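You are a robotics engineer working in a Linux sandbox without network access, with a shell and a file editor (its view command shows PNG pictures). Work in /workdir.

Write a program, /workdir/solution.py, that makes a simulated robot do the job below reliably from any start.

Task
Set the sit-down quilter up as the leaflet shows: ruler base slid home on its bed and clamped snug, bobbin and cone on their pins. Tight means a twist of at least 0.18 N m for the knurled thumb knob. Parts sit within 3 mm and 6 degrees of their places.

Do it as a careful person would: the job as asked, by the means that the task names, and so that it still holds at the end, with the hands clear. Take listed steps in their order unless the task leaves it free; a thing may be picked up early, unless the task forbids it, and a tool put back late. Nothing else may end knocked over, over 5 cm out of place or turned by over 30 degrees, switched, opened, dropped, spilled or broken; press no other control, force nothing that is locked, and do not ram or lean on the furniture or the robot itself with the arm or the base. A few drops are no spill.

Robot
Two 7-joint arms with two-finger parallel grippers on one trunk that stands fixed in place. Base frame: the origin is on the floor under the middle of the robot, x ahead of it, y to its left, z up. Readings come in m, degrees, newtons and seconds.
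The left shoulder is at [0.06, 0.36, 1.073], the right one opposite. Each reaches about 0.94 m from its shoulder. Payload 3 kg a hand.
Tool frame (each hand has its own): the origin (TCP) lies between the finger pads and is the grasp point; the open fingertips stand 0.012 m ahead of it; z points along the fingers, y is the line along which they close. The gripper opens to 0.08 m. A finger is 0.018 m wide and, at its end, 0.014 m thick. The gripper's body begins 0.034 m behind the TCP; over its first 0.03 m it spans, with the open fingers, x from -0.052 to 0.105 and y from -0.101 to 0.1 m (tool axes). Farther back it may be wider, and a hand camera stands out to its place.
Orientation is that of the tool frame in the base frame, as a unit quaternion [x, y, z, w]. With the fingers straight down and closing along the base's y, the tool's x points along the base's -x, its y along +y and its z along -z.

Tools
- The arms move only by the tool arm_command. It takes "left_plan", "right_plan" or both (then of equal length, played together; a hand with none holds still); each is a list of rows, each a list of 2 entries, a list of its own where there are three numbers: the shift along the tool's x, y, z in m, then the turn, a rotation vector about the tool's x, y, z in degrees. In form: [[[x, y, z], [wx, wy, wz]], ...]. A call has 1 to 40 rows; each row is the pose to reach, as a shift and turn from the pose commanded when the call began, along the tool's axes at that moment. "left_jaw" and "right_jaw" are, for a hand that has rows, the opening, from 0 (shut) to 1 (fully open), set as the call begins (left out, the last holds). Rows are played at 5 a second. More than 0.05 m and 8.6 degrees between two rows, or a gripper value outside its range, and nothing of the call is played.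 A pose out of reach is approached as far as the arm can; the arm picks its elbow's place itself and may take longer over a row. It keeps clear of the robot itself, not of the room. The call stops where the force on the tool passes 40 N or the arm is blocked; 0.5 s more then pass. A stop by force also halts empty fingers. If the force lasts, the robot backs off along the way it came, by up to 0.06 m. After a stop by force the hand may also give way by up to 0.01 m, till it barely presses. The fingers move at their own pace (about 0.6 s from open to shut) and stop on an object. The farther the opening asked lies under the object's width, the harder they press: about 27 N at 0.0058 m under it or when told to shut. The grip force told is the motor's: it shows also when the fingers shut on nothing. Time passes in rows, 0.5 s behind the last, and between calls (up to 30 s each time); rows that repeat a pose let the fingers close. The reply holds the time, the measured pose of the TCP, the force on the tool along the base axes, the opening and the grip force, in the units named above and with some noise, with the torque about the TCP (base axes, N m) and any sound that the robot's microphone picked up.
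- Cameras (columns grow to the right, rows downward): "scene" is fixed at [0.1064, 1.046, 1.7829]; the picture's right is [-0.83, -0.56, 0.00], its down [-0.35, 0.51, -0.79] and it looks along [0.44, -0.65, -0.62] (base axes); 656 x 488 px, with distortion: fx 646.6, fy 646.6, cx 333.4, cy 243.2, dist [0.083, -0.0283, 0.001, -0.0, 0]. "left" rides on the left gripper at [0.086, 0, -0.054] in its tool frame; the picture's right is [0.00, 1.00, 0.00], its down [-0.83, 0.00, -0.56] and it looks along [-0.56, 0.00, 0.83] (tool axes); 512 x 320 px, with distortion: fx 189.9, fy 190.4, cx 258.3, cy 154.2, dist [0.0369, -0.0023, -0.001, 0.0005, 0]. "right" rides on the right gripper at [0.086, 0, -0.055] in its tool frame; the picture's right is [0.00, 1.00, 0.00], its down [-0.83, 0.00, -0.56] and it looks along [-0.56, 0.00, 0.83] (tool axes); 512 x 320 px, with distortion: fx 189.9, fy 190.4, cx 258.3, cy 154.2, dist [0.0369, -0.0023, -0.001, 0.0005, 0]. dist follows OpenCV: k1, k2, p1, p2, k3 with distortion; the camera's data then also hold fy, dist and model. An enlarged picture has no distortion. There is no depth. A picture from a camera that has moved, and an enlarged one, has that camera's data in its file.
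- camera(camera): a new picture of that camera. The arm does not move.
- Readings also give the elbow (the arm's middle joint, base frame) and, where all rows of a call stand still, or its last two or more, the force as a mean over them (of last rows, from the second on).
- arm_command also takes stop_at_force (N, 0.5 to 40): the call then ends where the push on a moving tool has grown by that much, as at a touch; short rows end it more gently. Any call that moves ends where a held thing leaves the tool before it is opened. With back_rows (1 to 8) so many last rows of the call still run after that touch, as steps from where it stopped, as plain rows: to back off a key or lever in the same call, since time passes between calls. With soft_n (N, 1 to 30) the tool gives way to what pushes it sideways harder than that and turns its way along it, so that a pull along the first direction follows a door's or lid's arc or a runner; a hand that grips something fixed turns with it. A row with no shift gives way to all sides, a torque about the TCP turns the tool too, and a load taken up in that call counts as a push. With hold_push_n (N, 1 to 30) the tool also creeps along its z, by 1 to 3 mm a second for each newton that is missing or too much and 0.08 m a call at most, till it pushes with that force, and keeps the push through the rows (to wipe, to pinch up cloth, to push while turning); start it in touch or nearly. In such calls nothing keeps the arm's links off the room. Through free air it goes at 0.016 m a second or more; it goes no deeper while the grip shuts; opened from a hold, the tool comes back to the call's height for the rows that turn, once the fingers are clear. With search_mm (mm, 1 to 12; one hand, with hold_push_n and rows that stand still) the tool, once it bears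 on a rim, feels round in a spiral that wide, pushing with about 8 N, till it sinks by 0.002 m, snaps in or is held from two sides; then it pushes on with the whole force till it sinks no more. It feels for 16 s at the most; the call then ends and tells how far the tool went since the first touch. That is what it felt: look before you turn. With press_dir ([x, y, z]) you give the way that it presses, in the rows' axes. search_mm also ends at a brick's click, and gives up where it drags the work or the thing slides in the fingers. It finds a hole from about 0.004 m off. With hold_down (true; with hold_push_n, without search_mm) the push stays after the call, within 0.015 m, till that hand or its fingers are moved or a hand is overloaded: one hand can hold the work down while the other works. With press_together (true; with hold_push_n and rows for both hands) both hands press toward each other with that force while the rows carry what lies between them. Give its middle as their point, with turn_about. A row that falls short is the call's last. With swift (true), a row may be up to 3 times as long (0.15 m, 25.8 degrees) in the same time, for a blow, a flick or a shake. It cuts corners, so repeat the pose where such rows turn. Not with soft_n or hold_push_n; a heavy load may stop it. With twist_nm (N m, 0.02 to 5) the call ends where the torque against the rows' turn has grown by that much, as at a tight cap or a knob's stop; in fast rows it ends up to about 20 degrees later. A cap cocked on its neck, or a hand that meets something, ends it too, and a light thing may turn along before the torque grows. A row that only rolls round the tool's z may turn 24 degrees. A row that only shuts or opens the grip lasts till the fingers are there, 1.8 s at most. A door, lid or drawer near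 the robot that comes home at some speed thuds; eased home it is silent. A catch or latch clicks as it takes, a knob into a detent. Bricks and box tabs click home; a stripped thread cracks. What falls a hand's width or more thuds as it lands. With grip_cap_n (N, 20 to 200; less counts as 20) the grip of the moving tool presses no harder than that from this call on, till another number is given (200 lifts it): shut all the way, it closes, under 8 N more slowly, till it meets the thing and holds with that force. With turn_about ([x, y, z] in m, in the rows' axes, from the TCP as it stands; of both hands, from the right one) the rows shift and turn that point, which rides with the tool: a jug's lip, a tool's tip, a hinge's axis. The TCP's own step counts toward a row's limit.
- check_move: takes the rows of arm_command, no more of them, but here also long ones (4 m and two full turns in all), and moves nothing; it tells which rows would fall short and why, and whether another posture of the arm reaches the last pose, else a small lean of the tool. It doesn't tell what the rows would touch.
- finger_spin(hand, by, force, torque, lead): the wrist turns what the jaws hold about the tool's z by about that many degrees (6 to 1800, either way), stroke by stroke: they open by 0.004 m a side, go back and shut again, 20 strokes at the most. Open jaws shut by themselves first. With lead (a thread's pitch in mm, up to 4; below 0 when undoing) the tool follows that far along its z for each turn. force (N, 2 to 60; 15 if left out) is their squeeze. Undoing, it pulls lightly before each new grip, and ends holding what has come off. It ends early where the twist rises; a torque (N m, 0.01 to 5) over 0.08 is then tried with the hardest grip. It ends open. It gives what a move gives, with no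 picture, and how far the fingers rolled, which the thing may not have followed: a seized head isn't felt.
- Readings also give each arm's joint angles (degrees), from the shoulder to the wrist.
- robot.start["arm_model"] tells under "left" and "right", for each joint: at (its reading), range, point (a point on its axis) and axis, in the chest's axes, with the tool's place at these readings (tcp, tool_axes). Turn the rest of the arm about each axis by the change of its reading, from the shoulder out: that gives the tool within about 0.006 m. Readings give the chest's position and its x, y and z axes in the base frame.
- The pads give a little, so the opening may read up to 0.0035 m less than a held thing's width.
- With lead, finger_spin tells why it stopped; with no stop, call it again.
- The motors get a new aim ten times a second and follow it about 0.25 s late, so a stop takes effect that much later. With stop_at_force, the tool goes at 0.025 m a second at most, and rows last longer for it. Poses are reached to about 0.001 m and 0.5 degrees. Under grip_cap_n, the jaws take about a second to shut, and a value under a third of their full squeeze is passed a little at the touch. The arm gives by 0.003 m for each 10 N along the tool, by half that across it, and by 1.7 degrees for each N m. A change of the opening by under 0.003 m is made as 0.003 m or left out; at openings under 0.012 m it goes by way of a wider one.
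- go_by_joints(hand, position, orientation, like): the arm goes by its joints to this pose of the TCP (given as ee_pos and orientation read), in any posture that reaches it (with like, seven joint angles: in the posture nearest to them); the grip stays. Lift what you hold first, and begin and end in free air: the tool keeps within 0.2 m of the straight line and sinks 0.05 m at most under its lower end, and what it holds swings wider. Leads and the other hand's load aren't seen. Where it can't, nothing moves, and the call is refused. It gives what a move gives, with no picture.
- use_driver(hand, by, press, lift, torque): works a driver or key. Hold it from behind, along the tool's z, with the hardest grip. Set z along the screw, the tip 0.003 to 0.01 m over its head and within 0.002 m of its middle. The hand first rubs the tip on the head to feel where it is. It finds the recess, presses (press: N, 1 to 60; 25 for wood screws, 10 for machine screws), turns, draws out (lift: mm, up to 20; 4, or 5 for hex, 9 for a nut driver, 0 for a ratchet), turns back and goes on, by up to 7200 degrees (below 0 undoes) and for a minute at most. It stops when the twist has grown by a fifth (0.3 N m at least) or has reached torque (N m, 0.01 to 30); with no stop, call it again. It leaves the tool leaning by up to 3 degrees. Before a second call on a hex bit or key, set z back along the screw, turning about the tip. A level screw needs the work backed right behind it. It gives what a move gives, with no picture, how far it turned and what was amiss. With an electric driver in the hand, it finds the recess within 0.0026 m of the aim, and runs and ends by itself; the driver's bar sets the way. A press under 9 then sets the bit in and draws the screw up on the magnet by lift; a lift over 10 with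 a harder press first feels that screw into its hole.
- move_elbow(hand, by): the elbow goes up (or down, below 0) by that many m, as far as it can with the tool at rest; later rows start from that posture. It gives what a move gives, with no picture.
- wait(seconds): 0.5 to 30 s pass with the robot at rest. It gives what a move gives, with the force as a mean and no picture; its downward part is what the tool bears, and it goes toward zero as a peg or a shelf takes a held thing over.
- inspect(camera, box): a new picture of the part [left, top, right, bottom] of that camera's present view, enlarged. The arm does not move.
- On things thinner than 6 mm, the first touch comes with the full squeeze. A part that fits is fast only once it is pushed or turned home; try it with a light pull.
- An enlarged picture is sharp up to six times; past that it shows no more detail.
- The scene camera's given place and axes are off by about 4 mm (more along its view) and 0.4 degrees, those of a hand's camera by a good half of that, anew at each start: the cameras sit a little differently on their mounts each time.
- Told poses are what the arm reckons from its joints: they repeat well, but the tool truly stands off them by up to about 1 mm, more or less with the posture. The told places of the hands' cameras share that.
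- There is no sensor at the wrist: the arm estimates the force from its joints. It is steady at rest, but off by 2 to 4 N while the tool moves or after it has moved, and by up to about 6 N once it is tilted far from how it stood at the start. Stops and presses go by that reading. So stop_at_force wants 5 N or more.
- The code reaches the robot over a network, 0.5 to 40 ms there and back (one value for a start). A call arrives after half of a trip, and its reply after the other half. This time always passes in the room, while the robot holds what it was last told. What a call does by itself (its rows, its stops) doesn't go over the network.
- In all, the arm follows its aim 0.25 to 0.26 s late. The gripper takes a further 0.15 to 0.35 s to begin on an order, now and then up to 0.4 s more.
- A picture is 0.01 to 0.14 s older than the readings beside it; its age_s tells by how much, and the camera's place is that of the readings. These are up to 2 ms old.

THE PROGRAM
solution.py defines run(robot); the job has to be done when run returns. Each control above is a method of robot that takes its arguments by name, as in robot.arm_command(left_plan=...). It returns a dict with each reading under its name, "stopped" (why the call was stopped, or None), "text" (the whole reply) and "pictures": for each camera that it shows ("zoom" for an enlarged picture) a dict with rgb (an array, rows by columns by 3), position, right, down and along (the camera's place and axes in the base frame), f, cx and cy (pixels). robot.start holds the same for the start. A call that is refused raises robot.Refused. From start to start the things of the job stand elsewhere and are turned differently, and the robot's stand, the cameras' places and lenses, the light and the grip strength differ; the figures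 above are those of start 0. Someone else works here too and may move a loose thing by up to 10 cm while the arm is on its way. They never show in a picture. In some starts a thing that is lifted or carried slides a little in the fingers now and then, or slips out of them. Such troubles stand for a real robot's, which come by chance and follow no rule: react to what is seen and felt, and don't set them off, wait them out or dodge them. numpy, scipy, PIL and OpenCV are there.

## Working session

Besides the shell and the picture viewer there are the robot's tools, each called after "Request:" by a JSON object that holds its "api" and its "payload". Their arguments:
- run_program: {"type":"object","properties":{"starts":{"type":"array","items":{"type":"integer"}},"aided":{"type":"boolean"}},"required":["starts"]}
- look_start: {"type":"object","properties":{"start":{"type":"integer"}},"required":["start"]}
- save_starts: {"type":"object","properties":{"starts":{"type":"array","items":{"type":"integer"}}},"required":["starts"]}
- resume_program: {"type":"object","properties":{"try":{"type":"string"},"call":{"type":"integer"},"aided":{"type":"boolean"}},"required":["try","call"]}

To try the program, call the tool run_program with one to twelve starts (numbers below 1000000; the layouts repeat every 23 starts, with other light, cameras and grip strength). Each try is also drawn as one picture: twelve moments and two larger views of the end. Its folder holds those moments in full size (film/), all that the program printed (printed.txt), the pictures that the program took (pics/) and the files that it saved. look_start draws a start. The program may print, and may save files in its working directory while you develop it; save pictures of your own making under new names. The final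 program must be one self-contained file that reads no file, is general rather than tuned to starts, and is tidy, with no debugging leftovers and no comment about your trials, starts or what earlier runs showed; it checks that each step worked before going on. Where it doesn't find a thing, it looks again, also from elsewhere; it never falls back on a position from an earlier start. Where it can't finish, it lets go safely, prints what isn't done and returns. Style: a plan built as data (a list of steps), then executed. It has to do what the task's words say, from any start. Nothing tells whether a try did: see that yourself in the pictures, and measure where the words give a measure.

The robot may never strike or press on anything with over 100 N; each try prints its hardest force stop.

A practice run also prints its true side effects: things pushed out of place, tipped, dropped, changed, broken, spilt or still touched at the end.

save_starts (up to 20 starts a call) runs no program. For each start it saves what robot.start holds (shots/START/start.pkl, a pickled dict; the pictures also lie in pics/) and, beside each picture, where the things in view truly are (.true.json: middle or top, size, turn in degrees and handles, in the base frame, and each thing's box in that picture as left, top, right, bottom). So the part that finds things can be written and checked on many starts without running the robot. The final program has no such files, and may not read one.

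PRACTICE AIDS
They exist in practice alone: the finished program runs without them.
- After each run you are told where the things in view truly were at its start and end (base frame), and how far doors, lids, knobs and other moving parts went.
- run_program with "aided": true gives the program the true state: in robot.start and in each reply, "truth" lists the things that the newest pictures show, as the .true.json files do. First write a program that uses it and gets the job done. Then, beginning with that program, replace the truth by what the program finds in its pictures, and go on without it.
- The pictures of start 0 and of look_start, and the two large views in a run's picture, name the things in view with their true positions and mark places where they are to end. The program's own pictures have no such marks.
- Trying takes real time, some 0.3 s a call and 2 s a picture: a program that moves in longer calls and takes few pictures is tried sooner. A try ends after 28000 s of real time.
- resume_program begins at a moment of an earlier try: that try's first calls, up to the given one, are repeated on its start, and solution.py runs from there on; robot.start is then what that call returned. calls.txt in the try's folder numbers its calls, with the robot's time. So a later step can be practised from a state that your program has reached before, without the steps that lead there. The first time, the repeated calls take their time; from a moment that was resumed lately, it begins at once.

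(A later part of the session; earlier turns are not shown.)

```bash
                turning = np.arccos(np.clip((np.sum(pick[1][:3, :3] * put[1][:3, :3]) - 1) / 2, -1, 1))
                reach = sum(abs(path[1][1, 3] - hand.kin.shoulder[1, 3]) for path in (pick, put))
                cost = grip.cost + pick_cost + put_cost + turning / 5 + reach / 4
                queue.append((cost, len(queue), 0, hand, grip, pick, put))
        heapq.heapify(queue)
        while queue and tries < 16:
            cost, number, checked, hand, grip, pick, put = heapq.heappop(queue)
            if checked < 2:
                path = (pick, put)[checked]
                if (hand, id(path)) not in tolls:
                    tolls[hand, id(path)] = 1 - hand.posture_for(path)[0]
                if tolls[hand, id(path)] < 0.8:
                    heapq.heappush(queue, (cost + tolls[hand, id(path)], number, checked + 1, hand, grip, pick, put))
                continue
            tries += 1
            for way in self.room.ways(pick[-1], put[0], grip.width, apply(inv(grip.pose), part.corners), (part.name,)):
                postures = hand.postures_along(way[1:], put, pick)
                if postures is not None:
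                    print("plan", part.name, hand.side, round(cost, 2), tries, len(way), np.round([pick[1][:3, 2], put[1][:3, 2]], 2).tolist())  # dev
                    return hand, grip, postures[0], pick, put
        return None

    def close_in(self, hand, part, grip, lead):
        """Approaches a part while watching it; tells whether it still lies where it was seen."""
        views = []
        for share_of_way in (1, 0.45):
            pose = self.poses[part]
            if views:
                hand.go(moved(pose @ grip.pose, share_of_way * lead), step=0.02)
            views.append(hand.look(part.centre(pose), 1.3 * part.radius + 0.012))
            pose, share = fit(part.features, pose, views, level(0.006, 0.001, 4), 0.006, self.hiders(part.name))
            certainty = evidence(part.features, pose, views[-1:], 0.0015, self.hiders(part.name))
            print("  close", part.name, round(share, 2), round(certainty, 2), pose[:3, 3] - self.poses[part][:3, 3])  # dev
            if share < 0.35 or certainty < 0.35:
                return False
            upright = part.turned and abs(pose[2, 2]) > 0.9
            self.note(part, frame(self.poses[part][:3, :3], pose[:3, 3]) if upright else pose)
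        return True

    def look_again(self, hand, part):
        self.forget(part)
        if not self.search(part, [hand.look(part.centre(self.poses[part]), part.radius + 0.11)], hand):
            self.find(part)

    def pick(self, hand, part, grip, path, posture):
        """Picks a part up; if it is not where it was seen, finds it again and says no."""
        self.note(part, path[1] @ inv(grip.pose))
        self.stand_by(hand.other)
        hand.travel(path, grip.opening, posture)
        if self.close_in(hand, part, grip, path[0][:3, 3] - path[1][:3, 3]) and self.grasp(hand, part, grip):
            miss = hand.aim[:3, 3] - path[1][:3, 3]
            hand.go(*[moved(pose, miss) for pose in path[2:]], step=0.008)
            self.check_hold(hand)
            return True
        hand.go(path[0], opening=grip.opening)
        self.look_again(hand, part)
        return False

    def fetch(self, part, grips, goals, hands=None):
        """Brings a part to where its approach to a goal begins. Gives the hand and the goal's pose, or None."""
        for _ in range(4):
            move = self.plan(part, grips, goals, hands)
            if not move:
                return None
            hand, grip, posture, pick, put = move
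            if self.pick(hand, part, grip, pick, posture):
                hand.carry(put)
                self.check_hold(hand)
                return hand, put[1] @ inv(grip.pose)
        raise Trouble(f"the {part.name} could not be gripped")

    def grasp(self, hand, part, grip):
        goal = self.poses[part] @ grip.pose
        if hand.slide(goal, step=0.008, stop_at_force=12):
            return False
        hand.settle(goal)
        hand.fingers(0)
        if not -0.004 < hand.gap - grip.width < 0.0015:
            hand.fingers(grip.opening)
            return False
        seat = inv(hand.pose) @ self.poses[part]
        hand.part, hand.width, hand.trail = part, hand.gap, []
        hand.seat = moved(seat, Y * (inv(grip.pose)[1, 3] - seat[1, 3]))
        self.forget(part)
        return True

    def check_hold(self, hand):
        """Looks at how the part sits between the fingers and takes note of any slip."""
        part, pose = hand.part, hand.load
        if not hand.holding:
            raise Trouble(f"the {part.name} has left the fingers")
        if part is BASE:
            return
        view = hand.look(part.centre(pose), 1.3 * part.radius + 0.008)
        features, tool = part.features + part.marks, hand.pose
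        kept, share = fit(features, pose, [view], vec(0.0002, 0.0002, 0.0002, 0.2, 0.2, 0.2), 0.001, about=tool)
        slid, slid_share = fit(features, pose, [view], vec(0.002, 0.0003, 0.002, 0.5, 4, 0.5), 0.005, about=tool)
        print("  hold", part.name, *[f"{s:.2f} {np.round((apply(inv(tool), part.centre(p)) - part.centre(hand.seat)) * 1000, 1)} {np.round(rotation_to(hand.seat, inv(tool) @ p) @ hand.seat[:3, :3].T, 1)}" for s, p in ((share, kept), (slid_share, slid))])  # dev
        hand.seat = inv(tool) @ (slid if slid_share > share + 0.15 else kept)

    def sight(self, hand, features, pose, points, freedom, skip):
        """Refines the pose of something near a hand, from both sides and past what the hand holds."""
        start, views, points = hand.aim, [], apply(pose, points)
        hiders = self.hiders(*skip)
        for side in (-1, 1):
            for aside, back in ((0.05, 0.015), (0.035, 0.03), (0.03, 0.06), (0.01, 0.08)):
                station = start @ shift(0, side * aside, -back)
                load = [block.at(station @ hand.seat) for block in hand.part.blocks]
                eye = apply(station, hand.mount[:3, 3])
                if not any(block.hides(eye, points).any() for block in load + hiders) and hand.just_ahead([station], 0.15):
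                    hand.go(station, step=0.02)
                    views.append(hand.look(points.mean(0), 0.02 + norm(points[0] - points[-1]) / 2))
                    views[-1].hiders += load
                    hand.go(start, step=0.02)
                    break
        seen, share = fit(features, pose, views, freedom, 0.004, hiders, frame(pose[:3, :3], points[0]))
        print("  sight", len(views), round(share, 2), np.round((apply(seen @ inv(pose), points[0]) - points[0]) * 1000, 1), np.round(rotation_to(pose, seen), 2))  # dev
        return seen if share > 0.35 else pose

    def release(self, hand, back=0.04):
        """Opens the fingers, draws the hand back and notes where the part was left."""
        part, pose = hand.part, hand.load
        hand.fingers(hand.width + 0.012)
        hand.part = None
        self.note(part, pose)
        hand.go(hand.aim @ shift(z=-back), step=0.012)

    def put_down(self, hand, pose):
        """Lowers the held part on to its support and lets it go."""
        goal = pose @ inv(hand.seat)
        hand.go(moved(goal, 0.008 * Z), step=0.012)
        hand.slide(moved(goal, -0.0006 * Z), step=0.002, stop_at_force=8)
        self.release(hand)

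    def confirm(self, hand, part, pose, tolerance):
        """Checks that a part which was let go is seen at a pose, from where the hand stands or from the front."""
        point, hiders = part.centre(pose), self.hiders(part.name)
        eyes = [point + self.machine[:3, :3] @ (-0.13, y, z) for z in (0.1, 0.16) for y in (0, 0.06, -0.06)]
        for again in (False, True):
            if not again or self.face(hand, point, eyes):
                view = hand.look(point, 1.3 * part.radius + 0.012)
                seen, share = fit(part.features, pose, [view], level(0.002, 0.0005, 0.5, 0.5), 0.004, hiders)
                certainty = evidence(part.features, seen, [view], 0.0015, hiders)
                print("  confirm", part.name, round(share, 2), round(certainty, 2), np.round((part.centre(seen) - point) * 1000, 1))  # dev
                if min(share, certainty) > 0.3 and norm(part.centre(seen) - point) < tolerance:
                    return
        self.forget(part)
        raise Trouble(f"the {part.name} is not seen in its place")

    def recover(self):
        """Empties the hands after a mishap: what they still hold goes back the way it came."""
        for hand in self.hands:
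            if hand.holding:
                hand.hop_along(hand.trail[::-1])
                self.put_down(hand, self.poses[hand.part])
            elif hand.part:
                self.poses[hand.part], hand.part = hand.load, None
            back = hand.aim @ shift(z=-0.04)
            here, there = self.room.hand_room([hand.aim, back], hand.gap)
            if here < min(there, 0.01):
                hand.slide(back, step=0.01, stop_at_force=15)
E
cat > i_base.py <<'E'


# ---------------------------------------------------------------- the ruler base

ROD_GRIPS = [Grip(aimed((0.005, -0.0476, STUD[2]), Z, side * X), 0.027) for side in (-1, 1)]
EDGE_GRIP = Grip(shift(-0.057, -0.028, PLATE / 2) @ turn(Z, 10) @ aimed((0, 0, 0), X, -Y), PLATE)
# How far off the bed's end the base is: before it goes on, where the hand lets go of it, and at home.
OFF_BED, HALF_ON, HOME = 0.155, 0.01, -0.0346


class BaseFitter(Handler):
    """Turns the ruler base over and slides it on to the bed."""

    def on_bed(self, y, x=0.0, z=0.0):
        return self.machine @ shift(x, y, BED_TOP + z)

    def edge_path(self, base):
        at = base @ EDGE_GRIP.pose
        return [at @ shift(z=-0.05), at, moved(at, 0.05 * Z)]

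    def flip_way(self, seat):
        """Poses that roll the base over while it hangs, so that its weight cannot twist it, and the slide after."""
        start, end = (self.on_bed(y, 0, 0.003) @ inv(seat) for y in (OFF_BED, HALF_ON))
        hanging = self.machine @ on_plane(-0.08, 0.24, 0.22, 70) @ aimed((0, 0, 0), X, Y) @ turn(X, 72)
        halfway = self.machine @ on_plane(-0.08, 0.19, BED_TOP + 0.006, 45) @ frame(EDGE_GRIP.pose[:3, :3])
        return [hanging, hanging @ turn(Z, 90), hanging @ turn(Z, 180), halfway, start], [start, end]

    def flip_postures(self, base):
        return self.left.postures_along(*self.flip_way(inv(EDGE_GRIP.pose)), self.edge_path(base))

    def bring_to_edge(self):
        """Lays the upturned base over the table's edge, where its plate can be gripped."""
        places = [self.machine @ on_plane(self.table_front - 0.021, y, PLATE, yaw) @ turn(X, 180)
                  @ shift(*-EDGE_GRIP.pose[:2, 3]) for y in (0.22, 0.25, 0.28) for yaw in (55, 50, 60, 45, 70)]
        if any(np.less(apart(place, self.poses[BASE]), (0.008, 6)).all() for place in places):
            return
        for place in places:
            room = self.room.clearance(apply(place, BASE.corners), 0, (BASE.name, "table"))
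            if room > 0.01 and self.flip_postures(place) is not None:
                fetched = self.fetch(BASE, ROD_GRIPS, [Goal(place)], [self.left])
                if fetched:
                    self.put_down(*fetched)
                    self.left.go(moved(self.left.aim, 0.11 * Z))
                    return self.look_again(self.left, BASE)
        raise Trouble("the ruler base cannot be brought to the table's edge")

    def turn_over(self):
        """Takes the base by its edge and brings it, right side up, before the bed's free end."""
        hand, path = self.left, self.edge_path(self.poses[BASE])
        postures = self.flip_postures(self.poses[BASE])
        if postures is None:
            raise Trouble("the left arm cannot turn the ruler base over")
        hand.travel(path, EDGE_GRIP.opening, postures[0])
        if not self.grasp(hand, BASE, EDGE_GRIP):
            hand.go(path[0])
            self.forget(BASE)
            raise Trouble("the ruler base's edge could not be gripped")
        hand.go(path[2], step=0.008)
        hand.hop_along(postures[2:])
        self.check_hold(hand)

    def sight_plate(self, base, freedom):
        """Looks down on needle plate and ruler base. Renews the machine's pose and gives the base's."""
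        hand, middle = self.right, apply(self.machine, (0, 0, BED_TOP))
        eyes = apply(self.machine, [(-0.13, -0.06, 0.4), (-0.17, -0.1, 0.4), (-0.2, -0.14, 0.38), (-0.2, -0.06, 0.3)])
        if norm(hand.pose[:3, 3] - middle) > 0.35 and not self.face(hand, middle, eyes):
            raise Trouble("the right hand cannot look at the bed")
        views = [hand.look(apply(base, BASE.middle), 0.14), hand.look(middle, 0.07)]
        hiders = [block.at(self.left.pose) for block in self.left.finger_blocks() + [CAMERA]] + self.hiders(BASE.name)
        machine, share = fit([NEEDLE_PLATE], self.machine, views, level(0.004), 0.005)
        print("  needle", round(share, 2), self.on_machine(machine)[:3, 3] * 1000)  # dev
        if share > 0.5:
            self.place_machine(machine)
        seen, share = fit([PLATE_TOP], base, views, freedom, 0.008, hiders, shift(*apply(base, EDGE_GRIP.pose[:3, 3])))
        print("  plate", round(share, 2), apply(inv(base), seen[:3, 3]) * 1000, rotation_to(base, seen), self.on_machine(seen)[:3, 3] * 1000)  # dev
        if share < 0.4:
            raise Trouble("the ruler base is not seen at the bed")
        return seen

    def slide_on(self):
        """Slides the held base along the bed until it rests there."""
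        hand = self.left
        for x, z in ((0.0005, 0.0012), (0.0015, 0.002), (0.0015, 0), (-0.0005, 0.003)):
            seen = self.sight_plate(hand.load, level(0.006, 0.0005, 4, 0.3))
            if not np.less(apart(seen, hand.load), (0.0015, 0.8)).all():
                hand.seat = inv(hand.pose) @ seen
            start, *way = (pose @ inv(hand.seat) for pose in (
                self.on_bed(OFF_BED, x, z + 0.002), self.on_bed(0.128, x, z + 0.002), self.on_bed(0.118, x, z),
                self.on_bed(HALF_ON, x, z), self.on_bed(HALF_ON)))
            hand.go(start, step=0.01)
            hand.settle(start)
            if not hand.slide(*way, step=0.005, stop_at_force=12) or self.on_machine(hand.load)[1, 3] < HALF_ON + 0.02:
                return self.let_go_of_plate()
            hand.go(moved(hand.aim, (start[1, 3] - hand.aim[1, 3]) * Y), start, step=0.008)
        raise Trouble("the ruler base does not go on to the bed")

    def let_go_of_plate(self):
        hand, pose = self.left, self.left.load
        hand.fingers(0.024)
        hand.part = None
        self.note(BASE, pose)
        hand.go(moved(hand.aim, self.machine[:3, :3] @ (-0.05, 0.005, 0)), step=0.012)

    def put_base_on(self):
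        self.locate(BASE)
        self.bring_to_edge()
        self.turn_over()
        self.slide_on()
        self.stand_by(self.right)

    def push_home(self):
        """Pushes the base along the bed by its shut end until its slot meets the needle plate."""
        def pusher(y, z=0.0):
            return self.on_bed(y + SHUT_END + 0.009, 0, 0.007 + z) @ aimed((0, 0, 0), -Z, Y)

        hand, begin = self.left, self.on_machine(self.poses[BASE])[1, 3] + 0.015
        path = [pusher(begin, 0.04), pusher(begin), pusher(HOME), pusher(HOME + 0.01), pusher(HOME + 0.01, 0.05)]
        self.stand_by(self.right)
        hand.travel(path, 0.04)
        hand.go(path[1])
        hand.slide(pusher(HOME + 0.004), step=0.005, stop_at_force=12)
        hand.slide(pusher(HOME - 0.004), step=0.001, stop_at_force=7)
        reached = max(self.on_machine(hand.pose)[1, 3] - SHUT_END - 0.009, HOME)
        hand.go(pusher(reached + 0.01), pusher(reached + 0.01, 0.05))
        self.note(BASE, self.on_bed(reached))
        self.stand_by(hand)
        self.check_home()

    def check_home(self):
        seen = self.sight_plate(self.poses[BASE], level(0.004, 0, 1))
        self.note(BASE, seen)
        if norm(apply(inv(self.on_bed(HOME)), seen[:3, 3])) > 0.002:
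            raise Trouble("the ruler base is not home")
E
cat > j_clamp.py <<'E'


# ---------------------------------------------------------------- the clamp

class Fitting:
    """How a part goes on to the stud.

    entry is its pose as it meets the stud's tip, in the base's axes. It is pushed on to the given depth,
    and is well on from the depth called enough. It may be twisted so far either way to ease it.
    """

    def __init__(self, entry, grips, depth, enough, twist):
        self.entry, self.grips, self.depth, self.enough, self.twist = entry, grips, depth, enough, twist


THREAD_START, THREAD_END, THREAD_PITCH = 0.018, 0.0254, 0.00125
FITTINGS = {
    JAW: Fitting(aimed((-JAW_THICK, 0.002, 0.025), -X, -Y),
                 [from_above(0.052, 0.002 - JAW_THICK, tilt, (0, y), -90, 10 * abs(y + 0.01) + tilt / 150)
                  for tilt in (-10, -20, -28) for y in (-0.01, 0, -0.02)], 0.039, 0.032, 0),
    WASHER: Fitting(aimed((0, 0, 0), -X, Z),
                    [from_above(0.0218, 0.0008, tilt, cost=tilt / 150) for tilt in (-10, -20, -28)], 0.0135, 0.011, 8),
    KNOB: Fitting(aimed((-KNOB_LENGTH, 0, 0), X, -Z),
                  [Grip(shift(0.004) @ across(0.028, 0.01, tilt, 0).pose, 0.028, cost)
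                   for tilt, cost in ((133, 0), (125, 0.1))], THREAD_START, 0.015, 18)}
# A thumb knob that holds this twist (N m) in so many strokes running is tight; the pads slip soon after.
TWIST, TIGHT_STROKES, MOST_STROKES = 0.3, 5, 140


class ClampFitter(BaseFitter):
    """Puts jaw, washer and knob on the ruler base's stud and tightens the knob."""

    def on_stud(self, part, base, depth):
        return base @ shift(*STUD) @ shift(depth) @ FITTINGS[part].entry

    def stud_goal(self, part):
        fitting, base = FITTINGS[part], self.on_bed(HOME)
        return Goal(self.on_stud(part, base, fitting.depth - 0.004), -(fitting.depth + 0.014) * base[:3, 0],
                    (BASE.name, "machine"), fitting.twist)

    def push_on(self, hand, pose):
        """Pushes the held part on to the stud; where it misses, tries a little higher and lower."""
        part, start = hand.part, hand.aim
        spin = frame((inv(self.stud_goal(part).pose) @ pose)[:3, :3])
        for height in (0.0004, 0.002, -0.0014, 0.0036, -0.003):
            base = self.sight(hand, ROD_ENDS, self.poses[BASE], [STUD, GUIDE], level(0.003, 0.001, 0.3), (BASE.name,))
            self.note(BASE, base)
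            self.check_hold(hand)

            def tool(depth, rise=0.0, twist=0.0):
                seat = self.on_stud(part, moved(base, (height + rise) * Z), depth) @ turn(Z, twist) @ spin
                return seat @ inv(hand.seat)

            depth = self.feel_along(hand, tool, FITTINGS[part])
            if depth >= FITTINGS[part].enough:
                hand.go(tool(depth - 0.0005))
                self.release(hand)
                return self.confirm(hand, part, self.on_stud(part, base, depth), 0.006)
            hand.go(tool(-0.008), start, step=0.003)
        raise Trouble(f"the {part.name} does not go on to the stud")

    def feel_along(self, hand, tool, fitting):
        """Advances step by step, easing the part where it catches; tells how deep it went freely.

        The loose base tips under a light push, so a catch shows only as a small, steady force.
        """
        def push_at(depth):
            stopped = hand.slide(tool(depth, rise), step=0.001, stop_at_force=8)
            if not hand.holding:
                raise Trouble(f"the {hand.part.name} has left the fingers")
            return np.inf if stopped else -hand.read("mean force") @ self.machine[:3, 0]

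        hand.go(tool(-0.008), step=0.008)
        hand.settle(tool(-0.008))
        rise, catches, free_depth = 0.0, 0, 0.0
        unloaded = min(np.median([push_at(depth) for depth in (-0.005, -0.003, -0.001)]), 5)
        for depth in np.linspace(0.0015, fitting.depth, int(fitting.depth / 0.0022) + 2):
            push = push_at(depth) - unloaded
            print("   feel", round(depth * 1000, 1), round(push, 1), np.round(hand.read("mean force"), 1))  # dev
            if push < 3.5:
                free_depth = depth
            elif depth >= fitting.enough + 0.002 or catches == 2 + int(depth / 0.009):
                return free_depth
            else:
                rise, catches = 0.0007, catches + 1
                hand.slide(*[tool(depth, rise, k * fitting.twist) for k in (-1, 1, 0)], degrees=5)
        return free_depth

    def strokes(self):
        """The hand, and its pose for a depth and a twist, that turn the knob farthest in one stroke."""
        base = self.poses[BASE] @ shift(0, min(HOME + 0.001 - self.on_machine(self.poses[BASE])[1, 3], 0) - 0.0003)
        knob = self.on_stud(KNOB, base, THREAD_END)
        hands = sorted(self.hands, key=lambda hand: norm(hand.pose[:3, 3] - knob[:3, 3]))
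        for hand, twist, grip in itertools.product(hands, (25, 18, 10), FITTINGS[KNOB].grips):
            goal = Goal(knob, -0.008 * base[:3, 0], (BASE.name,), twist)
            paths = sorted(self.put_paths(KNOB, grip, [goal]), key=lambda option: apart(hand.pose, option[1][1])[1])
            for _, path in paths:
                if hand.posture_for(path[-1:] + path)[0] > 0.15:
                    return hand, grip, twist, path
        raise Trouble("no hand can turn the knob")

    def tighten(self):
        """Screws the knob on stroke by stroke until it is finger tight."""
        hand, grip, twist, path = self.strokes()
        knob, opening = path[1] @ inv(grip.pose), grip.width + 0.008

        def stroke(first, last, depth, gain):
            return [knob @ shift(z=depth + k * gain - THREAD_END) @ turn(Z, first + k * (last - first)) @ grip.pose
                    for k in np.linspace(0, 1, int(abs(last - first) / 6) + 2)]

        self.stand_by(hand.other)
        hand.travel(path[-1:] + path, grip.opening)
        hand.go(*stroke(0, -twist, THREAD_START, 0), step=0.008, stop_at_force=15)
        depth, held = THREAD_START, 0
        for count in range(MOST_STROKES):
            hand.aim = moved(hand.aim, 0.3 * (hand.pose[:3, 3] - hand.aim[:3, 3]))
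            forth = stroke(-twist, twist, depth, 0.0006)
            hand.send(forth[:1] * 6, 0)
            if abs(hand.gap - grip.width) > 0.004:
                break
            felt = hand.send(forth[1:], twist_nm=TWIST)
            held = held + 1 if felt else 0
            print("   stroke", count, held, round(depth * 1000, 1), hand.read("force"), hand.read("wrist_torque"), hand.read("grasp_force"))  # dev
            if felt:
                hand.slide(*[pose for pose in forth if rotation_to(knob @ grip.pose, pose) @ grip.pose[2, :3]
                             > rotation_to(knob @ grip.pose, hand.aim) @ grip.pose[2, :3]] or forth[-1:])
            if held == TIGHT_STROKES:
                break
            depth = min(depth + THREAD_PITCH * twist / 180, THREAD_END)
            hand.send([hand.aim] * 6 + stroke(twist, -twist, depth, 0), opening)
        hand.fingers(opening)
        hand.go(path[1], path[-1], step=0.012)
        self.note(KNOB, knob)
        if held < TIGHT_STROKES:
            raise Trouble("the knob does not come tight")
        self.confirm(hand, KNOB, knob, 0.0025)
E
cat > k_job.py <<'E'


# ---------------------------------------------------------------- the job

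# For each pin: the seat under it, its length and its outlines.
PIN_OF = {BOBBIN: (BOBBIN_SEAT, BOBBIN_PIN_LENGTH, BOBBIN_PIN), CONE: (CONE_SEAT, CONE_PIN_LENGTH, CONE_PIN)}
# Where parts may wait (the machine's frame), and how they are set down there.
BESIDE_MACHINE = grid((-0.2, -0.02, 0.02), (-0.55, -0.45, 0.02), (0, 0, 1))
BEFORE_MACHINE = grid((-0.22, -0.12, 0.02), (-0.2, 0.02, 0.02), (0, 0, 1))
BEYOND_BED = grid((-0.17, -0.11, 0.03), (0.16, 0.33, 0.04), (0, 0, 1))
PARKED = {CONE: UPRIGHT, BOBBIN: UPRIGHT, WASHER: UPRIGHT,
          KNOB: [turn(Z, yaw) @ KNOB_LYING for yaw in (0, -35, 35, -70, 70)],
          JAW: [on_plane(0, 0, JAW_THICK, yaw) for yaw in (-90, -130, -50)]}
WORK_SPACE = Block((-0.4, -0.3, 0.04), (0.15, 0.45, 0.3))


class Job(ClampFitter):
    """The steps of the leaflet, and the moving of parts that stand in their way."""

    def use(self, part):
        """The grips and the goal with which a part is fitted."""
        if part in FITTINGS:
            return FITTINGS[part].grips, [self.stud_goal(part)]
        seat, length, _ = PIN_OF[part]
        return CARRY_GRIPS[part], [Goal(self.machine @ shift(*seat), (length + 0.015) * Z, ("pins",))]

    def handy(self, part, pose):
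        """Whether a part at this pose is out of the way and can be fitted from there once the base is on."""
        if WORK_SPACE.distance(apply(self.on_machine(pose), part.corners)).min() < 0:
            return False
        poses, things = dict(self.poses), dict(self.room.things)
        self.note(BASE, self.on_bed(HOME))
        self.note(part, pose)
        move = self.plan(part, *self.use(part))
        self.poses, self.room.things = poses, things
        return move is not None

    def free_spots(self, part):
        """Spots on the table, well apart from each other, the clearest and nearest first."""
        base_is_on = self.poses[BASE][2, 2] > 0
        points = apply(self.machine, np.vstack([BESIDE_MACHINE, BEFORE_MACHINE] + [BEYOND_BED] * base_is_on))
        room = self.room.clearance(points[:, None] + 0.01 * Z, part.radius, (part.name, "table"))
        costs = 8 * np.maximum(0.06 - room, 0) + 0.5 * norm(points - self.poses[part][:3, 3], axis=1)
        spots = []
        for index in np.argsort(costs):
            if room[index] > 0.015 and all(norm(points[index] - spot) > 0.05 for spot in spots):
                spots.append(points[index])
        return spots

    def make_handy(self, part):
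        """Moves a part, if need be, to a spot from where it can be fitted; tells whether it lies at one."""
        self.locate(part)
        if self.handy(part, self.poses[part]):
            return True
        for spot in self.free_spots(part):
            poses = [frame(self.machine[:3, :3], spot) @ rest for rest in PARKED[part]]
            goals = [Goal(pose) for pose in poses if self.handy(part, pose)]
            fetched = goals and self.fetch(part, CARRY_GRIPS[part], goals)
            if fetched:
                self.put_down(*fetched)
                return True
        return False

    def clear_the_way(self):
        """Moves the tall parts out of the work space, and others from where the base would shut them in."""
        for part in (CONE, KNOB, BOBBIN, JAW, WASHER):
            if not self.make_handy(part) and part in (CONE, KNOB):
                raise Trouble(f"the {part.name} cannot be moved out of the way")

    def mount(self, part):
        self.locate(part)
        fetched = self.fetch(part, *self.use(part)) or self.make_handy(part) and self.fetch(part, *self.use(part))
        if not fetched:
            raise Trouble(f"no hand can bring the {part.name} to its place")
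        (self.push_on if part in FITTINGS else self.lower_on)(*fetched)

    def lower_on(self, hand, pose):
        """Lowers the held part over its pin; where it lands on the pin's tip, feels for the bore."""
        part, start = hand.part, hand.aim
        seat, length, outlines = PIN_OF[part]
        for _ in range(3):
            rim = [seat + (x, 0, 0) for x in (0, -1.2 * part.radius)] if part is CONE else [seat]
            machine = self.sight(hand, outlines, self.machine, rim[-1:], level(0.003, 0.001), ("pins",))
            self.check_hold(hand)
            place = frame(pose[:3, :3], apply(machine, seat))
            goal = place @ inv(hand.seat)
            hand.go(moved(goal, (length + 0.004) * Z), step=0.008)
            hand.settle(hand.aim)
            hand.slide(moved(goal, -0.0006 * Z), step=0.002, stop_at_force=8)
            if hand.holding and hand.pose[2, 3] > goal[2, 3] + 0.003:
                hand.send([hand.aim] * 10, hold_push_n=8, search_mm=5, press_dir=(-hand.aim[2, :3]).tolist())
            print("   lowered", (hand.load[:3, 3] - place[:3, 3]) * 1000)  # dev
            if hand.holding and hand.pose[2, 3] < goal[2, 3] + 0.003:
                self.release(hand)
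                return self.confirm(hand, part, place, 0.003)
            hand.go(moved(hand.aim, (start[2, 3] - hand.aim[2, 3]) * Z), start, step=0.008)
        raise Trouble(f"the {part.name} does not go on to its pin")

    def stand_clear(self):
        for hand in self.hands:
            self.stand_by(hand)


PLAN = [
    ("find the machine and its parts", Job.take_stock),
    ("clear the way", Job.clear_the_way),
    ("put the ruler base on the bed", Job.put_base_on),
    ("slide the ruler base home", Job.push_home),
    ("put the clamp jaw on its rods", Job.mount, JAW),
    ("put the washer on the stud", Job.mount, WASHER),
    ("put the knob on the stud", Job.mount, KNOB),
    ("tighten the knob", Job.tighten),
    ("put the bobbin on its pin", Job.mount, BOBBIN),
    ("put the cone on its pin", Job.mount, CONE),
    ("take the hands clear", Job.stand_clear),
]
TRIES = 4


def attempt(job, action, *arguments):
    """Carries out an action; gives what went wrong, or None."""
    try:
        action(job, *arguments)
    except Trouble as trouble:
        print("TROUBLE", trouble)  # dev
        return trouble
    return None


def run(robot):
    job = Job(robot)
    for number, (name, *step) in enumerate(PLAN):
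        print("STEP", name); save(job, f"step{number}")  # dev
        for _ in range(TRIES):
            trouble = attempt(job, *step)
            if not trouble:
                break
            attempt(job, Job.recover)
        else:
            attempt(job, Job.stand_clear)
            print(f"Stopped: {trouble}. Not done: {'; '.join(name for name, *_ in PLAN[number:])}.")
            return
    print("The quilter is set up.")
E
sed -i 's/cls or BaseFitter/cls or Job/' g.py; grep -n "done" x0.py
```

```text
13:    extra['done']=[p.name for p in extra.get('done',[])]
21:    J.done=[names[k] for k in J.done]
```

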